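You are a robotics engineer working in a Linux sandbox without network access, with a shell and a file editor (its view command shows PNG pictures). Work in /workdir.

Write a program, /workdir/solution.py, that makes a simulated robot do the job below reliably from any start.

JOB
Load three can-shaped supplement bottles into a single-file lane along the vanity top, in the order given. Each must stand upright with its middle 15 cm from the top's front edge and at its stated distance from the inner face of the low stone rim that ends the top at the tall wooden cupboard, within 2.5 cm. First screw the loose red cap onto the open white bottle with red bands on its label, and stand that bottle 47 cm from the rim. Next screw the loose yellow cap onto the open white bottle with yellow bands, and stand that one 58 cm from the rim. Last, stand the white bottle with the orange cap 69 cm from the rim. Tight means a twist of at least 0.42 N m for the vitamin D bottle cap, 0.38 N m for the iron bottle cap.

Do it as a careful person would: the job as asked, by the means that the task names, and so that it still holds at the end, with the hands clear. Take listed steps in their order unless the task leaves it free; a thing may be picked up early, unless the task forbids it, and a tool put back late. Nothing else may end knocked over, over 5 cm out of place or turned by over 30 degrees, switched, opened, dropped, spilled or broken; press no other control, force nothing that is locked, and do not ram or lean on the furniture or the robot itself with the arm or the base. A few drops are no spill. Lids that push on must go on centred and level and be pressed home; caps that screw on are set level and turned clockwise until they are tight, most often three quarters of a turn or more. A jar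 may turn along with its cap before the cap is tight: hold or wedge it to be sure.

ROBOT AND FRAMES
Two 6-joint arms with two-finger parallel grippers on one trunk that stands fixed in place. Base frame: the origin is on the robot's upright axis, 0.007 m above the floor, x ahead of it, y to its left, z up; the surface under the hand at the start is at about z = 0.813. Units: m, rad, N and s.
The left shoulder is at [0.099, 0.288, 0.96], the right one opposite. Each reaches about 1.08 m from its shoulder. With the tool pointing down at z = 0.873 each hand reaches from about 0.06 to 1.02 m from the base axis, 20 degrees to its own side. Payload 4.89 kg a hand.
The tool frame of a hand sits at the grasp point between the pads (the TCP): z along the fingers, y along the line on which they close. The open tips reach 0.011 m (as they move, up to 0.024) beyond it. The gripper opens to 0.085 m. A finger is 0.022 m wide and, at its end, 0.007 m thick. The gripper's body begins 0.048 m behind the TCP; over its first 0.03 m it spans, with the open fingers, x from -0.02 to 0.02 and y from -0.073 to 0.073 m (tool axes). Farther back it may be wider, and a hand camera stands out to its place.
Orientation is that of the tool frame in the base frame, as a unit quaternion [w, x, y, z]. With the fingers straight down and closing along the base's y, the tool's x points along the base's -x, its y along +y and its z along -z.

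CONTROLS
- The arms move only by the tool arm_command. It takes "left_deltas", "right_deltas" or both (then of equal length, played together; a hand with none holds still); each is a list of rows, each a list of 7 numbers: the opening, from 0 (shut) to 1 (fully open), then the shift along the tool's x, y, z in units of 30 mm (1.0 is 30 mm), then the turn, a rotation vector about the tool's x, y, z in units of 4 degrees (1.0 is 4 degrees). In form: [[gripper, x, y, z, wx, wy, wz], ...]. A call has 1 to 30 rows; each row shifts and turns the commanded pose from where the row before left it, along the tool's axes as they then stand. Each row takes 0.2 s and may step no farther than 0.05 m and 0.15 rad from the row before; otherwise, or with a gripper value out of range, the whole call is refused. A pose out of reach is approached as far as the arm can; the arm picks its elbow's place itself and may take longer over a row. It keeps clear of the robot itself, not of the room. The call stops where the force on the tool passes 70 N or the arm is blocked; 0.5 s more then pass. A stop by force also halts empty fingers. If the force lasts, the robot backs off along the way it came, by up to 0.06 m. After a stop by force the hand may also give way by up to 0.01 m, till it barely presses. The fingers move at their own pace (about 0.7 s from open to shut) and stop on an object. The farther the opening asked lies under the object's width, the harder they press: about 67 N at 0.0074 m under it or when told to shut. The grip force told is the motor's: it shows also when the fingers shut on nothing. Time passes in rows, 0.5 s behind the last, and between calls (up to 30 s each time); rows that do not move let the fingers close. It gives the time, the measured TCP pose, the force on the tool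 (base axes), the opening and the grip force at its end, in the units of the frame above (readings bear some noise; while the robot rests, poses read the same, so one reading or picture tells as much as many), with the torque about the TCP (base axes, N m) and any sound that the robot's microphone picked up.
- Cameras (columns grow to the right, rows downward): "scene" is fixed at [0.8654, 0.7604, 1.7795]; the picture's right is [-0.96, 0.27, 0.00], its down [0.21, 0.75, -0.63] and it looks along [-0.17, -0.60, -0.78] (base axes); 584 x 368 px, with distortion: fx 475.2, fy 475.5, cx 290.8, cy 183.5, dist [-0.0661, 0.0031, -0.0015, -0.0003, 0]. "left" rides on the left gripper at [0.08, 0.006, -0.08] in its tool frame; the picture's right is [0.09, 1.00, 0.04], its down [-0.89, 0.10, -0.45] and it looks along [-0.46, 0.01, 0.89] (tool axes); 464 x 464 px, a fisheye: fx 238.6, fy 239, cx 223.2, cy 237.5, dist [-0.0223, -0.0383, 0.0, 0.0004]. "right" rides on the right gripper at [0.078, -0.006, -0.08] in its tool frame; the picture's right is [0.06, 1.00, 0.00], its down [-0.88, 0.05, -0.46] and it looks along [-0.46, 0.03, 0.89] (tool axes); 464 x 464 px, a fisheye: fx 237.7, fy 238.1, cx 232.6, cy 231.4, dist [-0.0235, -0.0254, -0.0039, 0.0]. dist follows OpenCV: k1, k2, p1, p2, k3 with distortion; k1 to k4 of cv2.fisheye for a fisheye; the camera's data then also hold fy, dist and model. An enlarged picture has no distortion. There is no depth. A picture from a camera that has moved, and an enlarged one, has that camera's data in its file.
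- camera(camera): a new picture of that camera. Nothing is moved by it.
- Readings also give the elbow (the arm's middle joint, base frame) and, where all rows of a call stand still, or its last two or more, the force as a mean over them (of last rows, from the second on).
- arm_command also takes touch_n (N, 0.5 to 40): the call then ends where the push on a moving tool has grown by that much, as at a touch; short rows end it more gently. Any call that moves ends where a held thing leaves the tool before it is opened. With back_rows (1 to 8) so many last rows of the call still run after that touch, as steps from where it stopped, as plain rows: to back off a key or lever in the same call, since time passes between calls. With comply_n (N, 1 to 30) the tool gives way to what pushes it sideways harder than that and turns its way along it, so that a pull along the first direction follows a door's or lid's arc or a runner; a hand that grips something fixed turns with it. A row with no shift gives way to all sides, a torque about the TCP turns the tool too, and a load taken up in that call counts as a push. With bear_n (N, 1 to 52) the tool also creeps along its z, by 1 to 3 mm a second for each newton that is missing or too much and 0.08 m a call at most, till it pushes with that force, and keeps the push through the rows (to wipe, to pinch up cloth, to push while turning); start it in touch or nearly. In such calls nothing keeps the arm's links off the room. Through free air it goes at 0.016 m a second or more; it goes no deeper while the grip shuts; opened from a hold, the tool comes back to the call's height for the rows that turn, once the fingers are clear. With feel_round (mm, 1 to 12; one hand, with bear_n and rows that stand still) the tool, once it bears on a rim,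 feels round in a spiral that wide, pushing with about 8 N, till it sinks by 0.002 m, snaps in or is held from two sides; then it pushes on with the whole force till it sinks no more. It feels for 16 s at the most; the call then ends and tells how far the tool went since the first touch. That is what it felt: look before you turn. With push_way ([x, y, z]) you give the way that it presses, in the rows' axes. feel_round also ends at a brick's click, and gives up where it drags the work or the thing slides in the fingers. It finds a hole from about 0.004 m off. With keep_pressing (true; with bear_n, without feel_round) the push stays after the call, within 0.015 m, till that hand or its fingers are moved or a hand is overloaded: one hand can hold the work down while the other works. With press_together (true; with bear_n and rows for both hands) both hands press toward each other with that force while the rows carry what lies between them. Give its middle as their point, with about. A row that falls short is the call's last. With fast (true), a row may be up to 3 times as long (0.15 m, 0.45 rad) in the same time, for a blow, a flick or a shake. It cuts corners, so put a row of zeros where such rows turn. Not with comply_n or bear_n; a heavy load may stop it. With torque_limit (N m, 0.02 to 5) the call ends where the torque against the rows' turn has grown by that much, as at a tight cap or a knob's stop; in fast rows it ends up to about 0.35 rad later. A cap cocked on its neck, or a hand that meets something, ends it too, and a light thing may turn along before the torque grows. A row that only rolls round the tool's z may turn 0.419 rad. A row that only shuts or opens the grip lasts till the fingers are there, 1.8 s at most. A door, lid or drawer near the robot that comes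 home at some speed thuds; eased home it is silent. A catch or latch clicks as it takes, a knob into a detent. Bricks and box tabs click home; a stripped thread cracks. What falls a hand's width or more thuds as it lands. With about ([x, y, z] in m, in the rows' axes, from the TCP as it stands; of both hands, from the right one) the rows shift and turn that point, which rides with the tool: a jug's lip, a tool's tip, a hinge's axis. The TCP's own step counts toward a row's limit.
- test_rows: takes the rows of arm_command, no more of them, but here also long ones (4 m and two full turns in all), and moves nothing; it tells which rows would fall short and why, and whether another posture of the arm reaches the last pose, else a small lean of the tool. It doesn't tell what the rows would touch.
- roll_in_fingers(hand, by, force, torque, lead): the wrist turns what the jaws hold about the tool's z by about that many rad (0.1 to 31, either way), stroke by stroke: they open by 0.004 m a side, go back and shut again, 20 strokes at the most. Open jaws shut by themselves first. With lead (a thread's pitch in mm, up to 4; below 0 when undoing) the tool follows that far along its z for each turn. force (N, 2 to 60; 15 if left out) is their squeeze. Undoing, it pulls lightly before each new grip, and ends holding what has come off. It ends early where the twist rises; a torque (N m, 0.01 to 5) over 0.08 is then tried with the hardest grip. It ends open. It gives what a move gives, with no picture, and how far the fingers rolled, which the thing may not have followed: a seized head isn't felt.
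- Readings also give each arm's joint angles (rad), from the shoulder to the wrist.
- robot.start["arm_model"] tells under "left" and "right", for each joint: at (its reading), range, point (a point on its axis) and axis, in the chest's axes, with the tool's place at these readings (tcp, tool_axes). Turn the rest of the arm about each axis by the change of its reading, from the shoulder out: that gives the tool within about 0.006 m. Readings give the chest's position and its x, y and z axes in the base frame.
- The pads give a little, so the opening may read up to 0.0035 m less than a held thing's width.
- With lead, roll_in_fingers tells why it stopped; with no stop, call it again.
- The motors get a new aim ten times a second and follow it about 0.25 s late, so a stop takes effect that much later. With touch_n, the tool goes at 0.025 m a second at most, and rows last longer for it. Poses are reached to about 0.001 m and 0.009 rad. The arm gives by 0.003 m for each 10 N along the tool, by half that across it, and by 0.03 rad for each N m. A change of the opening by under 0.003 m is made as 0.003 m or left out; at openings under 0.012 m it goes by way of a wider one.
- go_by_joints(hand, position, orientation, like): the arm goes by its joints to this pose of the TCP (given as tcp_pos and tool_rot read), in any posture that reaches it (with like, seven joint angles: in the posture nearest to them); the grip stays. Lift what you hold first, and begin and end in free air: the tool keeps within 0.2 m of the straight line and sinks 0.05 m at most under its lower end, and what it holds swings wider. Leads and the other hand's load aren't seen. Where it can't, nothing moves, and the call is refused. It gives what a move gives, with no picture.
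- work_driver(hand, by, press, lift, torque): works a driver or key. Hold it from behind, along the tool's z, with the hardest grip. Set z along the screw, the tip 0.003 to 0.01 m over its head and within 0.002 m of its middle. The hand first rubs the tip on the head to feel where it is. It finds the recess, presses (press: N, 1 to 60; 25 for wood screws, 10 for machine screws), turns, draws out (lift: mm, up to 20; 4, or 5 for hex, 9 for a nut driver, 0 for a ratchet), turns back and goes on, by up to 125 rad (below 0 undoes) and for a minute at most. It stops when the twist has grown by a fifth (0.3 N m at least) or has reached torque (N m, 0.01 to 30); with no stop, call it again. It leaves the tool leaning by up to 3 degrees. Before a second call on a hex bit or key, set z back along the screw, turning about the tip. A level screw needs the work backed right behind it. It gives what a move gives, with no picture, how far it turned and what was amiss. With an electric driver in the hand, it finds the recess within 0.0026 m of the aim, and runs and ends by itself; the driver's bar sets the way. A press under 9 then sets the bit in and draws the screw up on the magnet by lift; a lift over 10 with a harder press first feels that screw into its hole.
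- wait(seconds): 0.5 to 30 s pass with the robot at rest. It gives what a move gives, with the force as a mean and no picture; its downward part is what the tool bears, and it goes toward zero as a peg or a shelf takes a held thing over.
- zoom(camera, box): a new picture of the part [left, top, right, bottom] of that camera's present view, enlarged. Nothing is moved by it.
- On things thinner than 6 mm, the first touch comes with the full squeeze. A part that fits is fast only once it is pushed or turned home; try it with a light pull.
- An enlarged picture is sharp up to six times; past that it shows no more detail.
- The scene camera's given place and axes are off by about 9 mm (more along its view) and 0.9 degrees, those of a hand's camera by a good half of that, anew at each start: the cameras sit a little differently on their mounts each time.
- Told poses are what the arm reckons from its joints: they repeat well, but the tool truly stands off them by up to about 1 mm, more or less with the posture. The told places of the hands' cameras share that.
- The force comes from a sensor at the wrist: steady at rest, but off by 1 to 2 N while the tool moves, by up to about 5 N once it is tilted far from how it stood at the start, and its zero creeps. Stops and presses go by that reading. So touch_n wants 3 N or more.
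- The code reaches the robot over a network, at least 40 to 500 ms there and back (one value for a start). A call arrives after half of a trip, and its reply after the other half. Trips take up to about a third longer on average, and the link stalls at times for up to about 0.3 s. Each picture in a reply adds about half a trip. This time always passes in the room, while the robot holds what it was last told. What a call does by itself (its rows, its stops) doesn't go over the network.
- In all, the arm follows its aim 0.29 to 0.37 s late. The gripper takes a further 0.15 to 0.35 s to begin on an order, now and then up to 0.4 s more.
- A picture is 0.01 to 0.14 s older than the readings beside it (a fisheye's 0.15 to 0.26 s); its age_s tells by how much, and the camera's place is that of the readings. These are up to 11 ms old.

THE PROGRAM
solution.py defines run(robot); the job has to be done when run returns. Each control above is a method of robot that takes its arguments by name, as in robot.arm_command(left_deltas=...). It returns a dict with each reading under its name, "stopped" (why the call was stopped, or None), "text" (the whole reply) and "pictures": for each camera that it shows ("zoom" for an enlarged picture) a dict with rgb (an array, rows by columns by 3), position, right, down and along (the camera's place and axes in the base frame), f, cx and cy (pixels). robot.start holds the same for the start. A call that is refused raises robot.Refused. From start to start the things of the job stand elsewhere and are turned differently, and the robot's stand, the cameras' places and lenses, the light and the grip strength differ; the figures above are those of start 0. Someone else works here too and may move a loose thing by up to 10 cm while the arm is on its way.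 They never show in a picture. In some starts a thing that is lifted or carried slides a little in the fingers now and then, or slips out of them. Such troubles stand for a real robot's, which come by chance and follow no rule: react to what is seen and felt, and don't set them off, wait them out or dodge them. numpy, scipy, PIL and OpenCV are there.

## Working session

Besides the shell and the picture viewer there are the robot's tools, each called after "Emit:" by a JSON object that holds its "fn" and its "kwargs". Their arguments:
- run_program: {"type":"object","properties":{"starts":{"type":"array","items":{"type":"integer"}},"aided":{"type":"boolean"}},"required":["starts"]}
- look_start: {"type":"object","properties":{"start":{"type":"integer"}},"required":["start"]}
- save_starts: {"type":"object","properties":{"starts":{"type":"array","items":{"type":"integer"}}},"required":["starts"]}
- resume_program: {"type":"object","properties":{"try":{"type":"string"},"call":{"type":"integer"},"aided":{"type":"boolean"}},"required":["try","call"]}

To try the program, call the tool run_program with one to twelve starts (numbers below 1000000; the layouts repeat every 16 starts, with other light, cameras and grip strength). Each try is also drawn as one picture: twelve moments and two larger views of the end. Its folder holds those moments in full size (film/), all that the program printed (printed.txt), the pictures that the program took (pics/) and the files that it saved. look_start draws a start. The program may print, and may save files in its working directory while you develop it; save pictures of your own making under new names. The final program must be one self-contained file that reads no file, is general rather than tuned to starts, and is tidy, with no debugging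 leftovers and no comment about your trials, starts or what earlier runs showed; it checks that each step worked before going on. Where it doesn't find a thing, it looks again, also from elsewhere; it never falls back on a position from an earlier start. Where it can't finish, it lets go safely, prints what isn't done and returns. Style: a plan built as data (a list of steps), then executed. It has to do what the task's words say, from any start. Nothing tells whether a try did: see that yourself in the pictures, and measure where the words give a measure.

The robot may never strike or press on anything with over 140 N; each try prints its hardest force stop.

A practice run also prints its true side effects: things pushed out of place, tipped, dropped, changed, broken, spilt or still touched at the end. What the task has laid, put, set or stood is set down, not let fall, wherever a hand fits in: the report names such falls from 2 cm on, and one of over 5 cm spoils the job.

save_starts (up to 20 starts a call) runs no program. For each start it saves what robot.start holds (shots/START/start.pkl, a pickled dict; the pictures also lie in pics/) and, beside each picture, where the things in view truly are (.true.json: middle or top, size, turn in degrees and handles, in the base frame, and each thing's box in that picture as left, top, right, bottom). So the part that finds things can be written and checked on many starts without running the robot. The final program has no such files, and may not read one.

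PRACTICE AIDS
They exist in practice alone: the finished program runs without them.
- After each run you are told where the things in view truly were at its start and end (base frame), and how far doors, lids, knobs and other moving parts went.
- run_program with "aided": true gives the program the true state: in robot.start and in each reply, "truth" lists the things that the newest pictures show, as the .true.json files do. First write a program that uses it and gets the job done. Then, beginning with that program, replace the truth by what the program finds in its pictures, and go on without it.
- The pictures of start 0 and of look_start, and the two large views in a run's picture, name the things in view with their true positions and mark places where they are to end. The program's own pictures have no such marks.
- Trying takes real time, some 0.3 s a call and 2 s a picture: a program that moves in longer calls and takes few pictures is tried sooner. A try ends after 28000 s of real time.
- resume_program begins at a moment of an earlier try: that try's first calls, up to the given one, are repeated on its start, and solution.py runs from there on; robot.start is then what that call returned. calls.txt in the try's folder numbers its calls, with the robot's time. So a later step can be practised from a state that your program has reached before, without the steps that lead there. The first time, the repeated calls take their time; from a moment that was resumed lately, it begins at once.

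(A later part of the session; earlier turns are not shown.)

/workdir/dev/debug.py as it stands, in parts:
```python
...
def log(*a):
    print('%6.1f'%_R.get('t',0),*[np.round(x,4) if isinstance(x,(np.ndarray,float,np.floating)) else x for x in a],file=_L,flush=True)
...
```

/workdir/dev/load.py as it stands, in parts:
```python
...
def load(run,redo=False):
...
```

```bash
cd /workdir && grep -n "tighten\|run_down [lr]" runs/018_start404/log.txt | cut -c1-210 | head -44; cat parts/50_arm.py
```

```text
55: 245.3 #124 work_through/screw_on/run_down r [0.5903 0.0098 0.926 ] o 0.0433 g 53.1 F [-1.3, -3.6, 4.1] Tz 0.09 {'bear_n': 6, 'torque_limit': 0.2} 
61: 262.0 #130 work_through/screw_on/run_down r [0.5901 0.0096 0.9253] o 0.0441 g 59.7 F [-0.7, -0.7, 5.7] Tz 0.07 {'bear_n': 6, 'torque_limit': 0.2} 
67: 279.1 #136 work_through/screw_on/run_down r [0.5903 0.0096 0.9247] o 0.0437 g 53.0 F [-2.6, -3.5, 5.3] Tz 0.08 {'bear_n': 6, 'torque_limit': 0.2} 
73: 294.6 #142 work_through/screw_on/run_down r [0.5901 0.0096 0.9243] o 0.0433 g 51.9 F [0.4, 0.6, -0.5] Tz -0.22 {'bear_n': 6, 'torque_limit': 0.2} STOP the torque grew by the amount asked; the commanded pose
79: 307.7 #148 screw_on/tighten/jaws l [0.5886 0.0124 0.8693] o 0.046 g 84.9 F [-0.7, 2.4, 0.2] Tz -0.12  
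80: 310.1 #150 screw_on/tighten/jaws r [0.5905 0.0103 0.9245] o 0.0437 g 87.6 F [0.7, -0.1, -1.1] Tz 0.04  
81: 311.6 #151 work_through/screw_on/tighten r [0.5905 0.0102 0.9245] o 0.0437 g 87.7 F [0.6, -0.2, 0.1] Tz 0.31  
82: 313.2 #152 work_through/screw_on/tighten r [0.5905 0.0102 0.9245] o 0.0437 g 87.6 F [0.8, -0.6, 0.2] Tz 0.31  
83: 314.7 #153 work_through/screw_on/tighten r [0.5904 0.0102 0.9245] o 0.0437 g 87.3 F [1.2, -0.3, -0.8] Tz 0.32  
84: 316.3 #154 work_through/screw_on/tighten r [0.5904 0.0102 0.9245] o 0.0437 g 87.4 F [0.9, -0.9, -1.0] Tz 0.35  
85: 317.8 #155 work_through/screw_on/tighten r [0.5904 0.0102 0.9244] o 0.0437 g 88.0 F [0.8, -0.5, -1.2] Tz 0.36  
86: 319.4 #156 work_through/screw_on/tighten r [0.5905 0.0102 0.9245] o 0.0437 g 87.5 F [0.9, -0.6, -1.3] Tz 0.36  
87: 320.9 #157 work_through/screw_on/tighten r [0.5905 0.0102 0.9245] o 0.0437 g 88.0 F [0.6, -0.3, -1.1] Tz 0.37  
88: 322.4 #158 work_through/screw_on/tighten r [0.5905 0.0102 0.9245] o 0.0437 g 87.6 F [1.0, -0.8, -1.0] Tz 0.37  
89: 324.0 #159 work_through/screw_on/tighten r [0.5906 0.0101 0.9245] o 0.0437 g 88.1 F [0.8, -0.7, -0.9] Tz 0.39  
90: 325.6 #160 work_through/screw_on/tighten r [0.5906 0.0101 0.9245] o 0.0437 g 88.0 F [1.1, -0.7, -0.8] Tz 0.41  
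91: 327.1 #161 work_through/screw_on/tighten r [0.5906 0.0101 0.9245] o 0.0437 g 88.1 F [0.6, -0.4, -0.3] Tz 0.39  
92: 328.6 #162 work_through/screw_on/tighten r [0.5906 0.01   0.9245] o 0.0437 g 87.8 F [0.7, -0.5, -0.3] Tz 0.44  
93: 330.2 #163 work_through/screw_on/tighten r [0.5906 0.01   0.9245] o 0.0437 g 88.4 F [0.4, -0.4, -0.1] Tz 0.45  
94: 331.7 #164 work_through/screw_on/tighten r [0.5906 0.01   0.9245] o 0.0437 g 87.3 F [0.5, -0.5, -0.4] Tz 0.45  
95: 333.3 #165 work_through/screw_on/tighten r [0.5906 0.01   0.9245] o 0.0437 g 88.0 F [0.3, -0.6, -0.4] Tz 0.47  
96: 334.8 #166 work_through/screw_on/tighten r [0.5906 0.01   0.9245] o 0.0437 g 86.8 F [0.2, -0.5, -0.1] Tz 0.47  
97: 336.4 #167 work_through/screw_on/tighten r [0.5906 0.01   0.9245] o 0.0437 g 87.8 F [0.5, -0.8, -0.1] Tz 0.48  
98: 337.9 #168 work_through/screw_on/tighten r [0.5906 0.01   0.9245] o 0.0437 g 87.6 F [0.7, -0.1, -0.3] Tz 0.47  
99: 339.4 #169 work_through/screw_on/tighten r [0.5906 0.01   0.9245] o 0.0437 g 87.7 F [0.8, -0.3, -0.4] Tz 0.49  
100: 341.0 #170 work_through/screw_on/tighten r [0.5906 0.01   0.9245] o 0.0437 g 87.9 F [0.8, -0.3, -0.5] Tz 0.49  
101: 342.5 #171 work_through/screw_on/tighten r [0.5905 0.01   0.9245] o 0.0437 g 87.6 F [0.7, -0.2, -0.5] Tz 0.51  
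102: 344.1 #172 work_through/screw_on/tighten r [0.5905 0.01   0.9245] o 0.0437 g 87.4 F [0.7, 0.1, -0.2] Tz 0.53  
103: 345.6 #173 work_through/screw_on/tighten r [0.5905 0.01   0.9245] o 0.0437 g 87.4 F [1.3, -0.2, -0.3] Tz 0.52  
104: 347.1 #174 work_through/screw_on/tighten r [0.5905 0.01   0.9245] o 0.0437 g 88.3 F [0.5, -0.7, -0.7] Tz 0.53  
105: 348.7 #175 work_through/screw_on/tighten r [0.5905 0.01   0.9245] o 0.0437 g 87.8 F [0.6, -0.6, -0.6] Tz 0.53  
106: 350.2 #176 tighten/wind_back/jaws r [0.5905 0.01   0.9245] o 0.0544 g 0.7 F [0.2, -0.6, -0.8] Tz 0.03  
107: 352.6 #177 tighten/wind_back/glide r [0.5906 0.0105 0.9276] o 0.0544 g 0.0 F [-0.1, -0.1, -1.7] Tz 0.03  
111: 359.5 #181 screw_on/tighten/jaws l [0.5887 0.0121 0.8693] o 0.0456 g 22.8 F [-0.2, 1.8, 0.6] Tz -0.19  
198: 557.9 #281 work_through/screw_on/run_down l [0.5934 0.3233 0.9331] o 0.0477 g 52.3 F [2.5, -2.5, 4.1] Tz 0.08 {'bear_n': 6, 'torque_limit': 0.2} 
205: 576.4 #288 work_through/screw_on/run_down l [0.5929 0.3218 0.9313] o 0.0477 g 51.8 F [-3.8, 0.3, 4.8] Tz 0.09 {'bear_n': 6, 'torque_limit': 0.2} 
211: 593.1 #294 work_through/screw_on/run_down l [0.5931 0.3223 0.9306] o 0.0481 g 52.2 F [-1.2, -0.5, 4.3] Tz 0.07 {'bear_n': 6, 'torque_limit': 0.2} 
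217: 608.5 #300 work_through/screw_on/run_down l [0.5937 0.3214 0.9304] o 0.0477 g 52.6 F [-0.3, -0.4, 0.5] Tz -0.28 {'bear_n': 6, 'torque_limit': 0.2} STOP the torque grew by the amount asked; the commanded po
223: 620.0 #306 screw_on/tighten/jaws r [0.5914 0.3201 0.8687] o 0.0517 g 87.0 F [-0.4, -1.6, -2.6] Tz 0.07  
224: 622.4 #308 screw_on/tighten/jaws l [0.5934 0.3222 0.9312] o 0.0477 g 87.4 F [0.1, -0.5, -0.2] Tz 0.04  
225: 624.0 #309 work_through/screw_on/tighten l [0.5934 0.3219 0.9312] o 0.0477 g 87.4 F [1.0, 1.0, -0.1] Tz 0.33  
226: 625.5 #310 work_through/screw_on/tighten l [0.5935 0.322  0.9312] o 0.0477 g 87.5 F [0.1, 0.2, 0.2] Tz 0.34  
227: 627.0 #311 work_through/screw_on/tighten l [0.5934 0.3218 0.9312] o 0.0477 g 87.4 F [0.5, 0.7, 0.2] Tz 0.36  
228: 628.6 #312 work_through/screw_on/tighten l [0.5935 0.3222 0.9312] o 0.0477 g 87.2 F [0.6, 0.1, -0.1] Tz 0.41  

# ---------------------------------------------------------------- the arms

FOOT = np.array([0.06, -0.42, 0.96])
UPPER_ARM, FOREARM, WRIST_SIDE, WRIST_LINK, HAND_LENGTH = 0.425, 0.392, 0.134, 0.1, 0.242
JOINT_LOW = np.array([-2.8, -1.5, 0.25, -1.05, -2.85, -2.97])
JOINT_HIGH = np.array([2.8, 1.85, 2.7, 4.65, 2.85, 2.97])
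WIDE_OPEN = 0.085
WIDE_WINDOW = (-0.75, -1.15, 0.75, 0.35)
FINGER_BALLS, HAND_BALLS = 12, 29


def tip_reach(width):
    """How far the finger tips stand beyond the TCP at this opening."""
    return float(np.sqrt(0.057 ** 2 - (width / 2 - 0.006) ** 2) - 0.0328)


def hand_balls(width):
    """Balls (x, y, z, radius) that enclose the hand, in tool axes, fingers first."""
    tip, half = tip_reach(width), width / 2
    balls = [(x, side * (half + 0.007), tip - back, 0.009)
             for side in (-1, 1) for x in (-0.004, 0.004) for back in (0.008, 0.02, 0.032)]
    for side in (-1, 1):
        balls += [(0, side * (half + 0.015), tip - 0.053, 0.02),
                  (0, side * (0.037 + 0.45 * half), tip - 0.075, 0.021),
                  (0, side * 0.051, tip - 0.097, 0.021)]
    balls += [(0, -0.014, -0.072, 0.027), (0, 0.014, -0.072, 0.027), (-0.04, 0, -0.094, 0.019),
              (-0.04, 0, -0.11, 0.019), (0.083, 0, -0.098, 0.021), (0.055, 0, -0.112, 0.014)]
    return np.array(balls + [(0, 0, -back, 0.043) for back in (0.12, 0.14, 0.165, 0.19, 0.215)])


def placed(balls, position, axes):
    return np.column_stack([position + balls[:, :3] @ axes.T, balls[:, 3]])


class Chain:
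    """Kinematics of one arm; the left is the mirror image of the right."""

    def __init__(self, name):
        self.side = 1 if name == "right" else -1
        self.mirror = np.eye(3) if name == "right" else MIRROR

    def _frames(self, joints):
        base, shoulder, elbow, wrist, swivel, roll = joints
        out, across = heading(base), heading(base + np.pi / 2)
        pitch = shoulder + elbow - wrist
        at_elbow = FOOT + UPPER_ARM * (out * np.sin(shoulder) + UP * np.cos(shoulder))
        at_wrist = at_elbow + FOREARM * (out * np.sin(shoulder + elbow)
                                         + UP * np.cos(shoulder + elbow))
        link = out * np.cos(pitch) - UP * np.sin(pitch)
        z = np.cross(across, link) * np.sin(swivel) + across * np.cos(swivel)
        x = -link * np.cos(roll) - np.cross(z, link) * np.sin(roll)
        tcp = at_wrist + WRIST_SIDE * across + WRIST_LINK * link + HAND_LENGTH * z
        return across, link, at_elbow, at_wrist, tcp, np.stack([x, np.cross(z, x), z], 1)

    def solve(self, position, axes, flipped=False):
        """Joint angles for a pose, elbow up and well inside the limits, or None."""
        x, _, z = (self.mirror @ axes @ self.mirror).T
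        centre = self.mirror @ position - HAND_LENGTH * z - FOOT
        if norm(centre[:2]) < 0.2:
            return None
        base = bearing(centre) - np.arcsin(WRIST_SIDE / norm(centre[:2]))
        out, across = heading(base), heading(base + np.pi / 2)
        sign = -1 if flipped else 1
        swivel = sign * np.arccos(np.clip(z @ across, -1, 1))
        pitch = np.arctan2(-sign * (z @ out), -sign * z[2])
        link = out * np.cos(pitch) - UP * np.sin(pitch)
        wrist = centre - WRIST_LINK * link
        ahead, above = wrist @ out, wrist[2]
        bend = (ahead ** 2 + above ** 2 - UPPER_ARM ** 2 - FOREARM ** 2) / (2 * UPPER_ARM * FOREARM)
        if abs(bend) > 1 or abs(swivel) < 0.3:
            return None
        elbow = np.arccos(bend)
        shoulder = (np.arctan2(ahead, above)
                    - np.arctan2(FOREARM * np.sin(elbow), UPPER_ARM + FOREARM * bend))
        joints = np.array([base, shoulder, elbow, wrap(shoulder + elbow - pitch - 1.8) + 1.8,
                           swivel, np.arctan2(-x @ np.cross(z, link), -x @ link)])
        return joints if np.all((joints > JOINT_LOW) & (joints < JOINT_HIGH)) else None

    def balls(self, joints, width):
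        """Balls that enclose hand and arm, in the base frame, the hand's first."""
        across, link, at_elbow, at_wrist, tcp, axes = self._frames(joints)
        knuckle = at_wrist + WRIST_SIDE * across
        tubes = ((tcp - 0.24 * axes[:, 2], tcp - 0.265 * axes[:, 2], 0.047, 2),
                 (knuckle - 0.022 * link, knuckle + 0.06 * link, 0.047, 4),
                 (at_wrist - 0.022 * across, at_wrist + 0.09 * across, 0.047, 5),
                 (at_wrist, at_elbow, 0.048, 12),
                 (at_elbow, at_elbow + 0.16 * across, 0.068, 4),
                 (at_elbow + 0.138 * across, FOOT + 0.138 * across, 0.065, 9))
        balls = [placed(hand_balls(width), tcp, axes)]
        balls += [np.column_stack([np.linspace(start, end, count), np.full(count, radius)])
                  for start, end, radius, count in tubes]
        return np.vstack(balls) * np.append(np.diag(self.mirror), 1)


def between(start, end, step, turn):
    """Evenly spaced poses after start, up to and including end."""
    (from_place, from_axes), (to_place, to_axes) = start, end
    vector = spin_between(from_axes, to_axes)
    count = int(np.ceil(max(norm(to_place - from_place) / step, norm(vector) / turn, 1e-9)))
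    return [(from_place + (to_place - from_place) * part, from_axes @ spin(vector * part))
            for part in np.arange(1, count + 1) / count]


class Arm:
    """One arm with its gripper and camera."""

    def __init__(self, robot, name, readings):
        self.robot, self.name, self.readings = robot, name, readings
        self.chain, self.mount = Chain(name), Mount()
        self.fisheye = robot.start["pictures"][name]
        self.lens_place = self.axes.T @ (self.fisheye["position"] - self.position)
        self.lens_axes = self.axes.T @ View(self.fisheye, self.mount).told_axes
        self.width = WIDE_OPEN
        self.grasp = None
        self.load = None
        self.way = []

    def read(self, what):
        return np.array(self.readings[f"{self.name}_{what}"], float)

    @property
    def position(self):
        return self.read("tcp_pos")

    @property
    def axes(self):
        return Rotation.from_quat(np.roll(self.read("tool_rot"), -1)).as_matrix()

    @property
    def joints(self):
        return np.delete(self.read("joint angles"), 2)

    @property
    def opening(self):
        return float(self.read("opening"))

    @property
    def holds(self):
        """Whether something keeps the jaws from the width they were told."""
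        return self.opening - self.width > 0.0015 and self.read("grasp_force") > 5

    @property
    def balls(self):
        return self.chain.balls(self.joints, self.opening)

    def _note(self, reply):
        self.readings.update(reply)
        return reply["stopped"]

    def row(self, shift=(0, 0, 0), turn=(0, 0, 0)):
        row = np.r_[self.width / WIDE_OPEN, np.divide(shift, 0.03), np.degrees(turn) / 4]
        return row.tolist()

    def play(self, rows, **options):
        """Run rows; give the reason if they were stopped."""
        for first in range(0, len(rows), 30):
            deltas = {f"{self.name}_deltas": rows[first:first + 30]}
            stopped = self._note(self.robot.arm_command(**deltas, **options))
            if stopped:
                return stopped
        return None

    def rest(self, seconds=0.5):
        self._note(self.robot.wait(seconds=seconds))

    def follow(self, poses, speed=0.2, **options):
        """Move in straight lines through the poses and come to rest; give the reason for a stop."""
        rows, last = [], (self.position, self.axes)
        for pose in poses:
            for place, axes in between(last, pose, 0.2 * speed, 0.13):
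                rows.append(self.row(last[1].T @ (place - last[0]), spin_between(last[1], axes)))
                last = place, axes
        stopped = self.play(rows + [self.row()] * 5, **options)
        if stopped:
            self.rest()
        return stopped

    def glide(self, position, axes=None, speed=0.2, **options):
        """Move in a straight line through free air."""
        stopped = self.follow([(position, self.axes if axes is None else axes)], speed, **options)
        if stopped or norm(self.position - position) > 0.012:
            raise Setback(f"the {self.name} hand was held up: {stopped or 'it fell short'}")

    def ease(self, position, axes):
        """Move gently and exactly to a pose at which nothing is to be met."""
        for _ in range(2):
            self.glide(position, axes, 0.025, touch_n=6)
            if norm(self.position - position) < 0.001 and norm(spin_between(self.axes, axes)) < 0.012:
                break

    def touch(self, position, axes, speed=0.01):
        """Creep toward a pose; tell whether something was met on the way."""
        return bool(self.follow([(position, axes)], speed, touch_n=4))

    def swing(self, position, axes, flipped=False):
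        """Go to a pose in free air by the joints."""
        joints = self.chain.solve(position, axes, flipped)
        if joints is None:
            raise Setback(f"the {self.name} hand does not reach that far")
        if abs(joints - self.joints).max() < 0.02:
            return
        stopped = self._note(self.robot.go_by_joints(
            hand=self.name, position=position.tolist(), like=np.insert(joints, 2, 0).tolist(),
            orientation=np.roll(Rotation.from_matrix(axes).as_quat(), 1).tolist()))
        if stopped:
            raise Setback(f"the {self.name} arm was held up: {stopped}")
        self.rest()

    def jaws(self, width):
        self.width = float(np.clip(width, 0, WIDE_OPEN))
        self.play([self.row()] * 3)

    def look(self, window=WIDE_WINDOW):
        """A view of a window (left, top, right, bottom), given as slopes off the camera's axis."""
        lens = self.fisheye
        corners = np.array([[[x, y] for y in window[1::2] for x in window[0::2]]], float)
        matrix = np.array([[lens["f"], 0, lens["cx"]], [0, lens["fy"], lens["cy"]], [0, 0, 1]])
        x, y = cv2.fisheye.distortPoints(corners, matrix, np.array(lens["dist"], float))[0].T
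        box = np.round([max(x[0], x[2]), max(y[0], y[1]), min(x[1], x[3]), min(y[2], y[3])])
        reply = self.robot.zoom(camera=self.name, box=box.astype(int).tolist())
        self._note(reply)
        view = View(reply["pictures"]["zoom"], self.mount, (self.position, self.axes, self.opening))
        view.mask_fingers(0.002 if self.mount.shift.any() else 0.012)
        return view

    def look_at(self, point, radius):
        """A view enlarged round a point, out to about that radius."""
        ahead = self.axes.T @ (point - self.position) - self.lens_place
        x, y, z = self.lens_axes.T @ ahead
        half = float(np.clip(radius * norm(ahead) / z ** 2, 0.17, 0.75))
        x, y = np.clip([x / z, y / z], half - 1.2, 1.2 - half)
        return self.look((x - half, y - half, x + half, y + half))
```

```bash
cd /workdir && ls runs | tr '\n' ' '; ls shots/0 shots/0/pics; python -c "
import json;print(json.dumps(json.load(open('shots/0/pics/000_scene.true.json')))[:2500])"
```

```text
002_start1 003_start1 004_start1 005_start1 006_start0 006_start15 006_start5 008_start0 008_start10 008_start12 008_start14 008_start15 008_start5 009_start14 009_start2 009_start32 009_start5 009_start9 010_start1 011_start0 011_start14 011_start5 011_start9 012_start15 012_start3 012_start4 012_start6 012_start7 012_start8 013_start11 013_start13 013_start160 013_start162 013_start170 013_start171 013_start172 013_start173 013_start174 013_start2 014_start162 014_start172 014_start4 015_start18 015_start19 015_start20 015_start22 015_start24 015_start28 016_start18 016_start19 016_start21 016_start23 016_start24 016_start25 016_start26 016_start30 017_start19 017_start21 017_start23 017_start34 017_start38 017_start47 018_start400 018_start401 018_start403 018_start404 018_start405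 018_start408 018_start412 018_start413 shots/0:
pics
start.pkl

shots/0/pics:
000_left.json
000_left.png
000_left.true.json
000_right.json
000_right.png
000_right.true.json
000_scene.json
000_scene.png
000_scene.true.json
{"time_s": 0.0, "things": [{"name": "iron bottle", "centre": [0.671, 0.345, 0.853], "size": [0.048, 0.048, 0.08], "yaw": -143.0, "tilt": 0, "foot_top_z": [0.813, 0.893], "box": [311, 270, 335, 305]}, {"name": "middle of the vanity top", "top": [0.864, 0.144, 0.813], "size": [0.68, 0.67], "yaw": -83.0}, {"name": "vitamin D bottle", "centre": [0.531, 0.365, 0.857], "size": [0.052, 0.052, 0.088], "yaw": 157.0, "tilt": 0, "foot_top_z": [0.813, 0.901], "box": [373, 259, 402, 298]}, {"name": "vitamin C bottle", "centre": [0.996, -0.029, 0.85], "size": [0.048, 0.048, 0.075], "yaw": -91.0, "tilt": 0, "foot_top_z": [0.813, 0.888], "box": [141, 176, 166, 201]}, {"name": "cough syrup cap", "centre": [0.602, -0.279, 0.901], "size": [0.034, 0.034, 0.018], "yaw": -143.0, "tilt": 0, "foot_top_z": [0.892, 0.91], "box": [275, 72, 287, 85]}, {"name": "antacid flip lid", "centre": [0.65, -0.318, 0.933], "handles": [[0.644, -0.341, 0.934]], "moves": "turns", "axis": [-0.97, 0.25, 0.0], "pivot": [0.656, -0.297, 0.932], "now": -0.0, "shut_open": [0.0, 165.0], "box": [253, 59, 268, 69]}, {"name": "antacid bottle cap", "centre": [0.65, -0.318, 0.926], "size": [0.044, 0.044, 0.01], "yaw": -89.0, "tilt": 0, "foot_top_z": [0.921, 0.931], "box": [253, 66, 269, 72]}, {"name": "cough syrup bottle", "centre": [0.602, -0.279, 0.86], "size": [0.047, 0.047, 0.094], "yaw": -143.0, "tilt": 0, "foot_top_z": [0.813, 0.907], "box": [272, 82, 289, 107]}, {"name": "antacid bottle", "centre": [0.65, -0.318, 0.871], "size": [0.064, 0.044, 0.117], "yaw": -89.0, "tilt": 0, "foot_top_z": [0.813, 0.93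], "box": [253, 70, 271, 103]}, {"name": "cream carton scrap", "centre": [0.641, -0.402, 0.878], "size": [0.052, 0.041, 0.001], "yaw": 14.0, "tilt": 1, "foot_top_z": [0.877, 0.879], "box": [247, 56, 269, 67]}, {"name": "caplet blister", "centre": [0.634, -0.408, 0.867], "size": [0.031, 0.04, 0.007], "yaw": -74.0, "tilt": 0, "foot_top_z": [0.863, 0.87]}, {"name": "caplet blister", "centre": [0.643, -0.4, 0.86], "size": [0.031, 0.04, 0.007], "yaw": -67.0, "tilt": 0, "foot_top_z": [0.856, 0.863]}, {"name": "caplet blister", "centre": [0.644, -0.398, 0.853], "size": [0.031, 0.04, 0.007], "yaw": -91.0, "tilt": 0, "foot_top_z": [0.849, 0.856]}, {"name": "vitamin D bottle cap", "centre": [0.732, 0.273, 0.819], "size": [0.048, 0.048, 0.013], "yaw": -101.0, "tilt": 0, "foot_top_z": [0.813, 0.826], "box": [276, 261, 298, 283]}, {"name": "saline packet", "centre": [0.745, -0.391, 0.867], "size": [0.063, 0.04, 0.002],
```

```bash
cd /workdir && cat > solution.py <<'EOF'
import numpy as np
from scipy.spatial.transform import Rotation
H,O,NAME='right','left','iron'
def yaw(q):
    m=Rotation.from_quat(np.roll(q,-1)).as_matrix(); return np.degrees(np.arctan2(m[1,0],m[0,0]))
def run(robot):
    def show(r,i,pic):
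        s=''
        if pic:
            t=robot.camera(camera=H)['truth']
            t=t['things'] if isinstance(t,dict) and 'things' in t else t
            s=[(x['name'][-6:],x['yaw'],x['centre'][2]) for x in t if x['name'].startswith(NAME)]
        print(i,'yaw %.2f'%yaw(r[H+'_tool_rot']),'Tz',r[H+'_torque'][2],'hold',r.get(O+'_torque'),s,[l for l in r['text'].split('\n') if 'sound' in l.lower()])
    r=robot.wait(seconds=0.5); show(r,-1,1)
    for i in range(40):
        r=robot.arm_command(**{H+'_deltas':[[0,0,0,0,0,0,1.0/4]]+[[0]*7]*3,O+'_deltas':[[0]*7]*4})
        show(r,i,i%3==0)
        if r[H+'_torque'][2]>0.95: break
    r=robot.wait(seconds=5); show(r,99,1)
    r=robot.arm_command(**{H+'_deltas':[[0.7,0,0,0,0,0,0]]*4}); show(r,100,1)
EOF
```

```text
(no output)
```

Emit:
{"fn": "resume_program", "kwargs": {"try": "018_start404", "call": 150, "aided": true}}

```text
start 404: the program ran to its end; ended at 359 s after 40 calls; force stops 0; side effects: iron is still touched; picture: runs/019_start404/film.png
truly, at the start (base frame, m): 
truly, at the end (base frame, m): 
truly, parts that move: antacid flip lid turns from 0 (shut) to 165 (open) degrees: -0 at the start, -0 to -0 on the way, -0 at the end; print key slides from 0 (shut) to 2 (open) mm: -0 at the start, -0 to -0 on the way, -0 at the end; next name key slides from 0 (shut) to 2 (open) mm: -0 at the start, -0 to -0 on the way, -0 at the end; tape cover turns from 0 (shut) to 115 (open) degrees: -0 at the start, -0 to -0 on the way, -0 at the end; printer power key slides from 0 (shut) to 2 (open) mm: -0 at the start, -0 to -0 on the way, -0 at the end
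-1 yaw -11.82 Tz 0.05 hold [0.07, -0.06, -0.09] [] []
0 yaw -12.40 Tz 0.25 hold [0.12, -0.04, -0.32] [] []
1 yaw -13.55 Tz 0.29 hold [0.12, -0.02, -0.42]  []
2 yaw -14.48 Tz 0.31 hold [0.09, -0.05, -0.41]  []
3 yaw -15.52 Tz 0.33 hold [0.1, -0.03, -0.44] [] []
4 yaw -16.44 Tz 0.35 hold [0.12, -0.02, -0.47]  []
5 yaw -17.36 Tz 0.36 hold [0.06, -0.05, -0.48]  []
6 yaw -18.30 Tz 0.38 hold [0.11, -0.04, -0.49] [] []
7 yaw -19.23 Tz 0.39 hold [0.05, -0.07, -0.5]  []
8 yaw -20.28 Tz 0.42 hold [0.07, -0.05, -0.57]  []
9 yaw -21.09 Tz 0.41 hold [0.1, -0.05, -0.5] [] []
10 yaw -22.01 Tz 0.44 hold [0.1, -0.03, -0.53]  []
11 yaw -23.32 Tz 0.46 hold [0.06, -0.05, -0.63]  []
12 yaw -24.01 Tz 0.49 hold [0.07, -0.05, -0.59] [] []
13 yaw -25.07 Tz 0.49 hold [0.11, -0.04, -0.6]  []
14 yaw -26.24 Tz 0.53 hold [0.1, -0.05, -0.61]  []
15 yaw -26.82 Tz 0.55 hold [0.06, -0.07, -0.65] [] []
16 yaw -28.02 Tz 0.56 hold [0.07, -0.06, -0.65]  []
17 yaw -29.07 Tz 0.55 hold [0.06, -0.06, -0.66]  []
18 yaw -29.80 Tz 0.53 hold [0.08, -0.04, -0.67] [] []
19 yaw -30.96 Tz 0.54 hold [0.05, -0.07, -0.65]  []
20 yaw -32.16 Tz 0.54 hold [0.1, -0.05, -0.64]  []
21 yaw -32.77 Tz 0.56 hold [0.08, -0.05, -0.68] [] []
22 yaw -33.83 Tz 0.71 hold [0.09, -0.04, -0.84]  []
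23 yaw -34.30 Tz 0.92 hold [0.05, -0.05, -1.01]  []
24 yaw -34.91 Tz 1.15 hold [0.09, 0.02, -1.25] [] []
99 yaw -34.91 Tz 1.12 hold [0.08, 0.02, -1.2] [] []
100 yaw -36.94 Tz 0.05 hold [0.14, 0.0, -0.2] [] []
```

```bash
cd /workdir && cat > solution.py <<'EOF'
import numpy as np
from scipy.spatial.transform import Rotation
def yaw(q):
    m=Rotation.from_quat(np.roll(q,-1)).as_matrix(); return np.degrees(np.arctan2(m[1,0],m[0,0]))
def run(robot):
    r=robot.wait(seconds=0.5)
    H,O=('right','left') if r['right_tcp_pos'][2]>r['left_tcp_pos'][2] else ('left','right')
    keys=set()
    def show(r,i):
        L=[l for l in r['text'].split('\n') if l.split(':')[0] not in keys]
        keys.update(l.split(':')[0] for l in L)
        print(i,'yaw %.2f'%yaw(r[H+'_tool_rot']),'Tz',r[H+'_torque'][2],'o',r[H+'_opening'],r[O+'_opening'],L if i>0 else '')
    show(r,-1)
    for i in range(45):
        r=robot.arm_command(**{H+'_deltas':[[0,0,0,0,0,0,1.0/4]]+[[0]*7]*3,O+'_deltas':[[0]*7]*4})
        show(r,i)
EOF
grep -n "tighten/jaws" runs/018_start408/log.txt runs/012_start6/log.txt | cut -c1-150
```

```text
runs/018_start408/log.txt:106: 371.7 #172 screw_on/tighten/jaws r [0.5781 0.2863 0.8536] o 0.0455 g 90.1 F [-1.5, 0.9, 2.2] Tz -0.34  
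runs/018_start408/log.txt:107: 374.5 #174 screw_on/tighten/jaws l [0.5814 0.2899 0.9068] o 0.0436 g 93.6 F [0.4, 0.3, -0.3] Tz -0.01  
runs/018_start408/log.txt:116: 390.1 #183 screw_on/tighten/jaws r [0.5781 0.2863 0.8535] o 0.0455 g 25.0 F [-1.6, 1.5, 2.3] Tz -0.39  
runs/018_start408/log.txt:225: 656.0 #304 screw_on/tighten/jaws r [0.5777 0.364  0.8528] o 0.0515 g 92.2 F [-1.7, 1.2, 2.3] Tz -0.36  
runs/018_start408/log.txt:226: 659.0 #306 screw_on/tighten/jaws l [0.5795 0.3695 0.9153] o 0.0479 g 93.5 F [0.7, 0.1, -0.4] Tz 0.0  
runs/018_start408/log.txt:234: 673.2 #314 screw_on/tighten/jaws r [0.5775 0.364  0.8528] o 0.0515 g 43.0 F [-1.5, 1.4, 2.3] Tz -0.29  
runs/012_start6/log.txt:67: 340.6 #145 screw_on/tighten/jaws r [0.6696 0.1291 0.8604] o 0.0461 g 75.0 F [2.1, 2.1, 7.5] Tz 0.06  
runs/012_start6/log.txt:68: 343.8 #147 screw_on/tighten/jaws l [0.671  0.1327 0.9146] o 0.0435 g 77.8 F [0.2, -0.8, -0.3] Tz 0.0  
runs/012_start6/log.txt:83: 371.5 #162 screw_on/tighten/jaws r [0.6695 0.1293 0.8603] o 0.0455 g 27.6 F [1.9, 2.6, 7.0] Tz -0.06  
runs/012_start6/log.txt:188: 650.5 #280 screw_on/tighten/jaws r [0.6587 0.2851 0.8606] o 0.0496 g 76.4 F [2.9, 3.3, 7.1] Tz 0.19  
runs/012_start6/log.txt:189: 653.5 #282 screw_on/tighten/jaws l [0.6598 0.29   0.9221] o 0.0476 g 78.0 F [0.8, -0.4, -0.1] Tz 0.03  
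runs/012_start6/log.txt:199: 672.3 #292 screw_on/tighten/jaws r [0.6587 0.2852 0.8606] o 0.0496 g 20.7 F [2.5, 3.9, 7.0] Tz 0.11  
```

Emit:
{"fn": "resume_program", "kwargs": {"try": "018_start404", "call": 150}}

```text
start 404: the program ran to its end; ended at 381 s after 46 calls; force stops 0; side effects: iron is still touched; iron/cap is still touched; picture: runs/020_start404/film.png
truly, at the start (base frame, m): 
truly, at the end (base frame, m): 
-1 yaw -11.82 Tz 0.05 o 0.0437 0.046 
0 yaw -12.40 Tz 0.24 o 0.0437 0.046 
1 yaw -13.44 Tz 0.27 o 0.0437 0.046 []
2 yaw -14.48 Tz 0.29 o 0.0437 0.046 []
3 yaw -15.51 Tz 0.32 o 0.0437 0.046 []
4 yaw -16.55 Tz 0.35 o 0.0437 0.046 []
5 yaw -17.38 Tz 0.34 o 0.0437 0.046 []
6 yaw -18.30 Tz 0.37 o 0.0437 0.046 []
7 yaw -19.23 Tz 0.38 o 0.0437 0.046 []
8 yaw -20.15 Tz 0.4 o 0.0437 0.046 []
9 yaw -21.20 Tz 0.43 o 0.0437 0.046 []
10 yaw -22.01 Tz 0.43 o 0.0437 0.046 []
11 yaw -23.07 Tz 0.46 o 0.0437 0.046 []
12 yaw -24.13 Tz 0.48 o 0.0437 0.046 []
13 yaw -24.96 Tz 0.5 o 0.0437 0.046 []
14 yaw -26.24 Tz 0.52 o 0.0437 0.046 []
15 yaw -26.93 Tz 0.53 o 0.0437 0.046 []
16 yaw -28.13 Tz 0.54 o 0.0437 0.046 []
17 yaw -28.71 Tz 0.55 o 0.0437 0.0456 []
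18 yaw -29.91 Tz 0.55 o 0.0437 0.0456 []
19 yaw -30.96 Tz 0.55 o 0.0437 0.0456 []
20 yaw -32.16 Tz 0.54 o 0.0437 0.0456 []
21 yaw -32.77 Tz 0.54 o 0.0437 0.0456 []
22 yaw -33.72 Tz 0.67 o 0.0437 0.0456 []
23 yaw -34.30 Tz 0.94 o 0.0437 0.0456 []
24 yaw -34.91 Tz 1.14 o 0.0437 0.0456 []
25 yaw -35.75 Tz 1.31 o 0.0437 0.0456 []
26 yaw -36.25 Tz 1.41 o 0.0437 0.0456 []
27 yaw -37.09 Tz 1.6 o 0.0437 0.0456 []
28 yaw -37.92 Tz 1.75 o 0.0437 0.0456 []
29 yaw -38.65 Tz 1.93 o 0.0437 0.0456 []
30 yaw -39.15 Tz 2.05 o 0.0437 0.0456 []
31 yaw -39.88 Tz 2.18 o 0.0437 0.0451 []
32 yaw -40.75 Tz 2.41 o 0.0437 0.0451 []
33 yaw -41.48 Tz 2.55 o 0.0437 0.0456 []
34 yaw -42.31 Tz 2.72 o 0.0437 0.0456 []
35 yaw -42.92 Tz 2.84 o 0.0437 0.0456 []
36 yaw -43.69 Tz 3.01 o 0.0437 0.0456 []
37 yaw -44.31 Tz 3.1 o 0.0437 0.0456 []
38 yaw -45.43 Tz 3.16 o 0.0437 0.0456 []
39 yaw -47.65 Tz 2.35 o 0.0437 0.0464 []
40 yaw -48.67 Tz 2.36 o 0.0437 0.0468 []
41 yaw -49.80 Tz 2.27 o 0.0437 0.0468 []
42 yaw -51.18 Tz 2.15 o 0.0437 0.0473 []
43 yaw -52.46 Tz 2.04 o 0.0437 0.0473 []
44 yaw -53.75 Tz 1.91 o 0.0437 0.0473 []
```

```bash
cd /workdir && python - <<'EOF'
import re,glob,numpy as np
v=[]
for f in glob.glob('runs/01[2-8]*/log.txt'):
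    for l in open(f):
        if 'wind_back/ease/glide' in l: v.append((float(l.split()[0].split('#')[0]),float(re.search(r'Tz (\S+)',l)[1])))
v=np.array(v); print(len(v),v[:,1].min(),v[:,1].max(),v[:,1].std(), abs(v[v[:,0]>1200,1]).max())
EOF
grep -n "HALF_STROKE =" parts/*; cat dev/sub.py; cat parts/10_head.py parts/20_geometry.py parts/30_views.py
```

```text
395 -0.04 0.05 0.01420282497045865 0.04
parts/60_room.py:8:HALF_STROKE = rad(48)
def sub(f,*pairs):
    s=open(f).read()
    for a,b in zip(pairs[::2],pairs[1::2]):
        assert a in s,(f,a); s=s.replace(a,b)
    open(f,'w').write(s)
def cut(f,a,b,new):
    s=open(f).read(); i=s.index(a); j=s.index(b,i) if b else len(s)
    open(f,'w').write(s[:i]+new+s[j:])
"""Cap two supplement bottles and stand three in a lane along the vanity top.

The hand cameras survey the top and are calibrated against its marbling. One
hand then steadies an open bottle from the side while the other sets its cap
on, screws it to a measured twist and carries the bottle to the lane.
Units are m, rad, N and s, in the base frame.
"""
import copy
import itertools
from dataclasses import dataclass, field, replace
from functools import cached_property

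import cv2
import numpy as np
from scipy import ndimage
from scipy.optimize import least_squares
from scipy.spatial import cKDTree
from scipy.spatial.transform import Rotation


class Setback(Exception):
    """A part of a step did not work out; the step may be tried afresh."""


# ---------------------------------------------------------------- geometry

UP = np.array([0.0, 0.0, 1.0])
MIRROR = np.diag([1.0, -1.0, 1.0])
FINGERS_DOWN = np.diag([-1.0, 1.0, -1.0])
rad = np.radians
norm = np.linalg.norm


def spin(vector):
    return Rotation.from_rotvec(vector).as_matrix()


def spin_between(first, second):
    """Rotation vector, in the axes of the first, that leads to the second."""
    return Rotation.from_matrix(first.T @ second).as_rotvec()


def heading(angle):
    return np.stack([np.cos(angle), np.sin(angle), np.zeros_like(angle, float)], -1)


def bearing(vector):
    return float(np.arctan2(vector[1], vector[0]))


def wrap(angle):
    return (angle + np.pi) % (2 * np.pi) - np.pi


def at_height(point, z):
    return np.array([point[0], point[1], z], float)


def apart(first, second):
    """Level distance between two points."""
    return float(np.hypot(first[0] - second[0], first[1] - second[1]))


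def downward(yaw=0.0, lean=0.0):
    """Fingers down with the camera looking toward yaw; lean swings them that way."""
    return spin([0, 0, yaw]) @ spin([0, -lean, 0]) @ FINGERS_DOWN


def pointing(azimuth, lean):
    """Fingers swung from straight down toward azimuth, with the camera on top."""
    return downward(azimuth + np.pi, -lean)


class Grid:
    """Square cells over a level rectangle; arrays on it are indexed [x, y]."""

    def __init__(self, low, high, cell):
        self.low, self.cell = np.array(low[:2], float), cell
        axes = [np.arange(low[k], high[k], cell) for k in (0, 1)]
        self.xy = np.stack(np.meshgrid(*axes, indexing="ij"), -1)
        self.shape = self.xy.shape[:2]

    def place(self, index):
        return self.low + self.cell * np.asarray(index)

    def index(self, points):
        index = np.round((np.asarray(points)[..., :2] - self.low) / self.cell).astype(int)
        return tuple(np.clip(index, 0, np.array(self.shape) - 1).T)


# ---------------------------------------------------------------- pictures

@dataclass
class Mount:
    """How a hand camera truly sits, against its told place, in its own axes."""
    shift: np.ndarray = field(default_factory=lambda: np.zeros(3))
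    turn: np.ndarray = field(default_factory=lambda: np.eye(3))


class View:
    """An enlarged, hence undistorted, picture of a hand camera."""

    def __init__(self, picture, mount, hand=None):
        self.rgb = np.ascontiguousarray(picture["rgb"], np.uint8)
        self.mount, self.hand = mount, hand
        self.told_eye = np.array(picture["position"], float)
        self.told_axes = np.stack([picture[k] for k in ("right", "down", "along")], 1)
        self.lens = np.array([[picture["f"], 0, picture["cx"]],
                              [0, picture.get("fy", picture["f"]), picture["cy"]],
                              [0, 0, 1]])
        self.clear = np.ones(self.rgb.shape[:2], np.uint8)

    @property
    def eye(self):
        return self.told_eye + self.told_axes @ self.mount.shift

    @property
    def matrix(self):
        return self.lens @ (self.told_axes @ self.mount.turn).T

    def pixels(self, points):
        scaled = (np.asarray(points) - self.eye) @ self.matrix.T
        return scaled[..., :2] / np.maximum(scaled[..., 2:], 1e-4)

    def rays(self, pixels):
        pixels = np.asarray(pixels, float)
        full = np.concatenate([pixels, np.ones_like(pixels[..., :1])], -1)
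        rays = full @ np.linalg.inv(self.matrix).T
        return rays / norm(rays, axis=-1, keepdims=True)

    def on_level(self, pixels, z):
        rays = self.rays(pixels)
        return self.eye + rays * (z - self.eye[2]) / np.minimum(rays[..., 2:], -1e-3)

    def mask_fingers(self, slack):
        """Mark what the hand's own fingers cover as not showing the room."""
        position, axes, opening = self.hand
        half, tip = opening / 2, tip_reach(opening)
        blocks = ((0.011, half, half + 0.014, tip - 0.04, tip),
                  (0.02, half - 0.01, half + 0.035, -0.06, tip - 0.038))
        self.clear[:] = 1
        for side, (wide, inner, outer, back, front) in itertools.product((-1, 1), blocks):
            corners = itertools.product((-wide - slack, wide + slack),
                                        (side * (inner - slack), side * (outer + slack)),
                                        (back, front + slack))
            outline = self.pixels(position + np.array(list(corners)) @ axes.T)
            outline = cv2.convexHull(np.clip(outline, -2e4, 2e4).astype(np.int32))
            cv2.fillConvexPoly(self.clear, outline, 0)

    def mask_balls(self, balls, within):
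        """Mark what balls (x, y, z, radius) that are nearer than within may cover."""
        depths = (balls[:, :3] - self.eye) @ self.told_axes[:, 2]
        for pixel, depth, radius in zip(self.pixels(balls[:, :3]), depths, balls[:, 3]):
            if radius < depth < within:
                size = int(self.lens[0, 0] * radius / depth)
                cv2.circle(self.clear, (int(pixel[0]), int(pixel[1])), size, 0, -1)

    def sample(self, image, points):
        """The image's values at points of the room, and which of them are in view."""
        pixels = self.pixels(points).astype(np.float32)
        shape = pixels.shape[:-1]
        pixels = np.clip(pixels, -9, 9999).reshape(-1, shape[-1], 2)
        values = cv2.remap(image, pixels, None, cv2.INTER_LINEAR, borderMode=cv2.BORDER_REPLICATE)
        seen = cv2.remap(self.clear, pixels, None, cv2.INTER_NEAREST)
        return values.reshape(shape + image.shape[2:]), seen.reshape(shape) > 0

    def flatten(self, image, grid, z):
        """The image as laid on a grid at height z, and which cells are in view."""
        corner = at_height(grid.low, z) - self.eye
        warp = self.matrix @ np.stack([[0, grid.cell, 0], [grid.cell, 0, 0], corner], 1)
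        size, inverse = grid.shape[::-1], cv2.WARP_INVERSE_MAP
        flat = cv2.warpPerspective(image, warp, size, flags=inverse | cv2.INTER_LINEAR,
                                   borderMode=cv2.BORDER_REPLICATE)
        seen = cv2.warpPerspective(self.clear, warp, size, flags=inverse | cv2.INTER_NEAREST)
        return flat, seen > 0

    @property
    def grey(self):
        """Brightness, mostly from blue, which shows the marbling best and clips last."""
        return self.rgb @ np.float32([0.15, 0.25, 0.6])

    @cached_property
    def soft(self):
        return blur(self.grey, 0.9)

    @cached_property
    def stone(self):
        """The colour of the stone top, which serves as white."""
        bright = self.rgb[self.grey >= np.median(self.grey)]
        return np.float32(np.maximum(np.median(bright, axis=0), 1))

    def tints(self, points):
        """Colours at points of the room in proportion to the stone's, and which are in view."""
        colours, seen = self.sample(self.rgb, points)
        return colours / self.stone, seen

    @cached_property
    def pale(self):
        """High on stone and white plastic, low on warm colours and in a dark mouth."""
        red, _, blue = np.moveaxis(blur(self.rgb / self.stone, 0.9), -1, 0)
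        return 90 * (blue + 0.1) / (red + 0.1) + 75 * blue


def blur(image, sigma):
    return cv2.GaussianBlur(image, (0, 0), sigma)


def texture(image, fine, coarse, floor):
    """Band-passed image with its local contrast evened out, round mid grey."""
    band = blur(image, fine) - blur(image, coarse)
    even = band / np.sqrt(blur(band * band, coarse) + floor ** 2)
    return np.clip(128 + 45 * even, 0, 255).astype(np.uint8)


def densest(values, width):
    """The middle of the tightest cluster among the values."""
    values = np.sort(values)
    ends = np.searchsorted(values, values + width)
    first = np.argmax(ends - np.arange(len(values)))
    return float(np.median(values[first:ends[first]]))


def rough_top_height(views):
    """The height at which most features that two views share lie."""
    sift, matcher = cv2.SIFT_create(800), cv2.BFMatcher()
    features = []
    for view in views:
        keys, codes = sift.detectAndCompute(texture(view.grey, 1.0, 12, 3), view.clear)
        if len(keys) > 10:
            features.append((view.eye, view.rays([key.pt for key in keys]), codes))
    heights = []
    for (eye_a, rays_a, codes_a), (eye_b, rays_b, codes_b) in itertools.combinations(features, 2):
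        if not 0.05 < norm(eye_a - eye_b) < 0.35:
            continue
        for best, second in matcher.knnMatch(codes_a, codes_b, k=2):
            if best.distance < 0.8 * second.distance:
                a, b = rays_a[best.queryIdx], rays_b[best.trainIdx]
                far = np.linalg.lstsq(np.stack([a, -b], 1), eye_b - eye_a, rcond=None)[0]
                point = eye_a + far[0] * a
                if norm(point - eye_b - far[1] * b) < 0.02 and 0.15 < eye_a[2] - point[2] < 0.7:
                    heights.append(point[2])
    if len(heights) < 20:
        raise Setback("the vanity top was not seen")
    return densest(heights, 0.025)


def shared_patches(views, z, leeway):
    """Pixel pairs that show the same patch of the level z in two views."""
    eyes = np.array([view.eye for view in views])
    grid = Grid(eyes.min(0) - 0.35, eyes.max(0) + 0.35, 0.0015)
    half, reach = 16, int(leeway / grid.cell)
    flats = []
    for view in views:
        flat, seen = view.flatten(view.grey, grid, z)
        whole = ndimage.minimum_filter(seen, 2 * half + 1, mode="constant")
        flat = np.where(seen, texture(flat, 1.0, 5, 1.5), np.uint8(128))
        flats.append((view, np.pad(flat, reach, constant_values=128), whole[::22, ::22].copy()))
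    pairs = []
    for (view_a, flat_a, whole_a), (view_b, flat_b, whole_b) in itertools.combinations(flats, 2):
        found = []
        for i, j in 22 * np.argwhere(whole_a & whole_b):
            u, v = i + reach - half, j + reach - half
            size = 2 * half + 1
            around = flat_b[u - reach:u + size + reach, v - reach:v + size + reach]
            match = cv2.matchTemplate(around, flat_a[u:u + size, v:v + size], cv2.TM_CCOEFF_NORMED)
            p, q = np.unravel_index(match.argmax(), match.shape)
            if match[p, q] < 0.55 or min(p, q) == 0 or max(p, q) == 2 * reach:
                continue
            m = match[p - 1:p + 2, q - 1:q + 2]
            mixed = (m[2, 2] + m[0, 0] - m[2, 0] - m[0, 2]) / 4
            curve = -np.array([[m[2, 1] + m[0, 1] - 2 * m[1, 1], mixed],
                               [mixed, m[1, 2] + m[1, 0] - 2 * m[1, 1]]])
            if np.linalg.eigvalsh(curve)[0] > 0.04:
                fraction = np.linalg.solve(curve, [m[2, 1] - m[0, 1], m[1, 2] - m[1, 0]]) / 2
                there = np.array([i + p - reach, j + q - reach]) + fraction
                found.append([at_height(grid.place([i, j]), z), at_height(grid.place(there), z)])
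        if len(found) >= 3:
            found = np.array(found)
            pairs.append((view_a, view_a.pixels(found[:, 0]), view_b, view_b.pixels(found[:, 1])))
    return pairs


def calibrate(views, mounts):
    """Set the mounts so that all views agree on the top's marbling; give its height."""
    spread = np.tile([0.005, 0.005, 0.01, 0.01, 0.01, 0.01], len(mounts))

    def misfit(unknowns, pairs):
        for mount, own in zip(mounts, unknowns[1:].reshape(-1, 6)):
            mount.shift, mount.turn = own[:3], spin(own[3:])
        gaps = [(a.on_level(in_a, unknowns[0]) - b.on_level(in_b, unknowns[0]))[:, :2].ravel()
                for a, in_a, b, in_b in pairs]
        return np.concatenate(gaps + [0.001 * unknowns[1:] / spread]) * 1000

    unknowns = np.r_[rough_top_height(views), np.zeros(len(spread))]
    for leeway, scales in ((0.03, (8, 3, 1)), (0.006, (0.6,))):
        pairs = shared_patches(views, unknowns[0], leeway)
        if len(pairs) < 6:
            raise Setback("the views of the top do not match one another")
        for scale in scales:
            unknowns = least_squares(misfit, unknowns, args=(pairs,), loss="cauchy",
                                     f_scale=scale, x_scale=0.005, max_nfev=40).x
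        misfit(unknowns, pairs)
    for view in views:
        view.mask_fingers(0.003)
    return float(unknowns[0])
```

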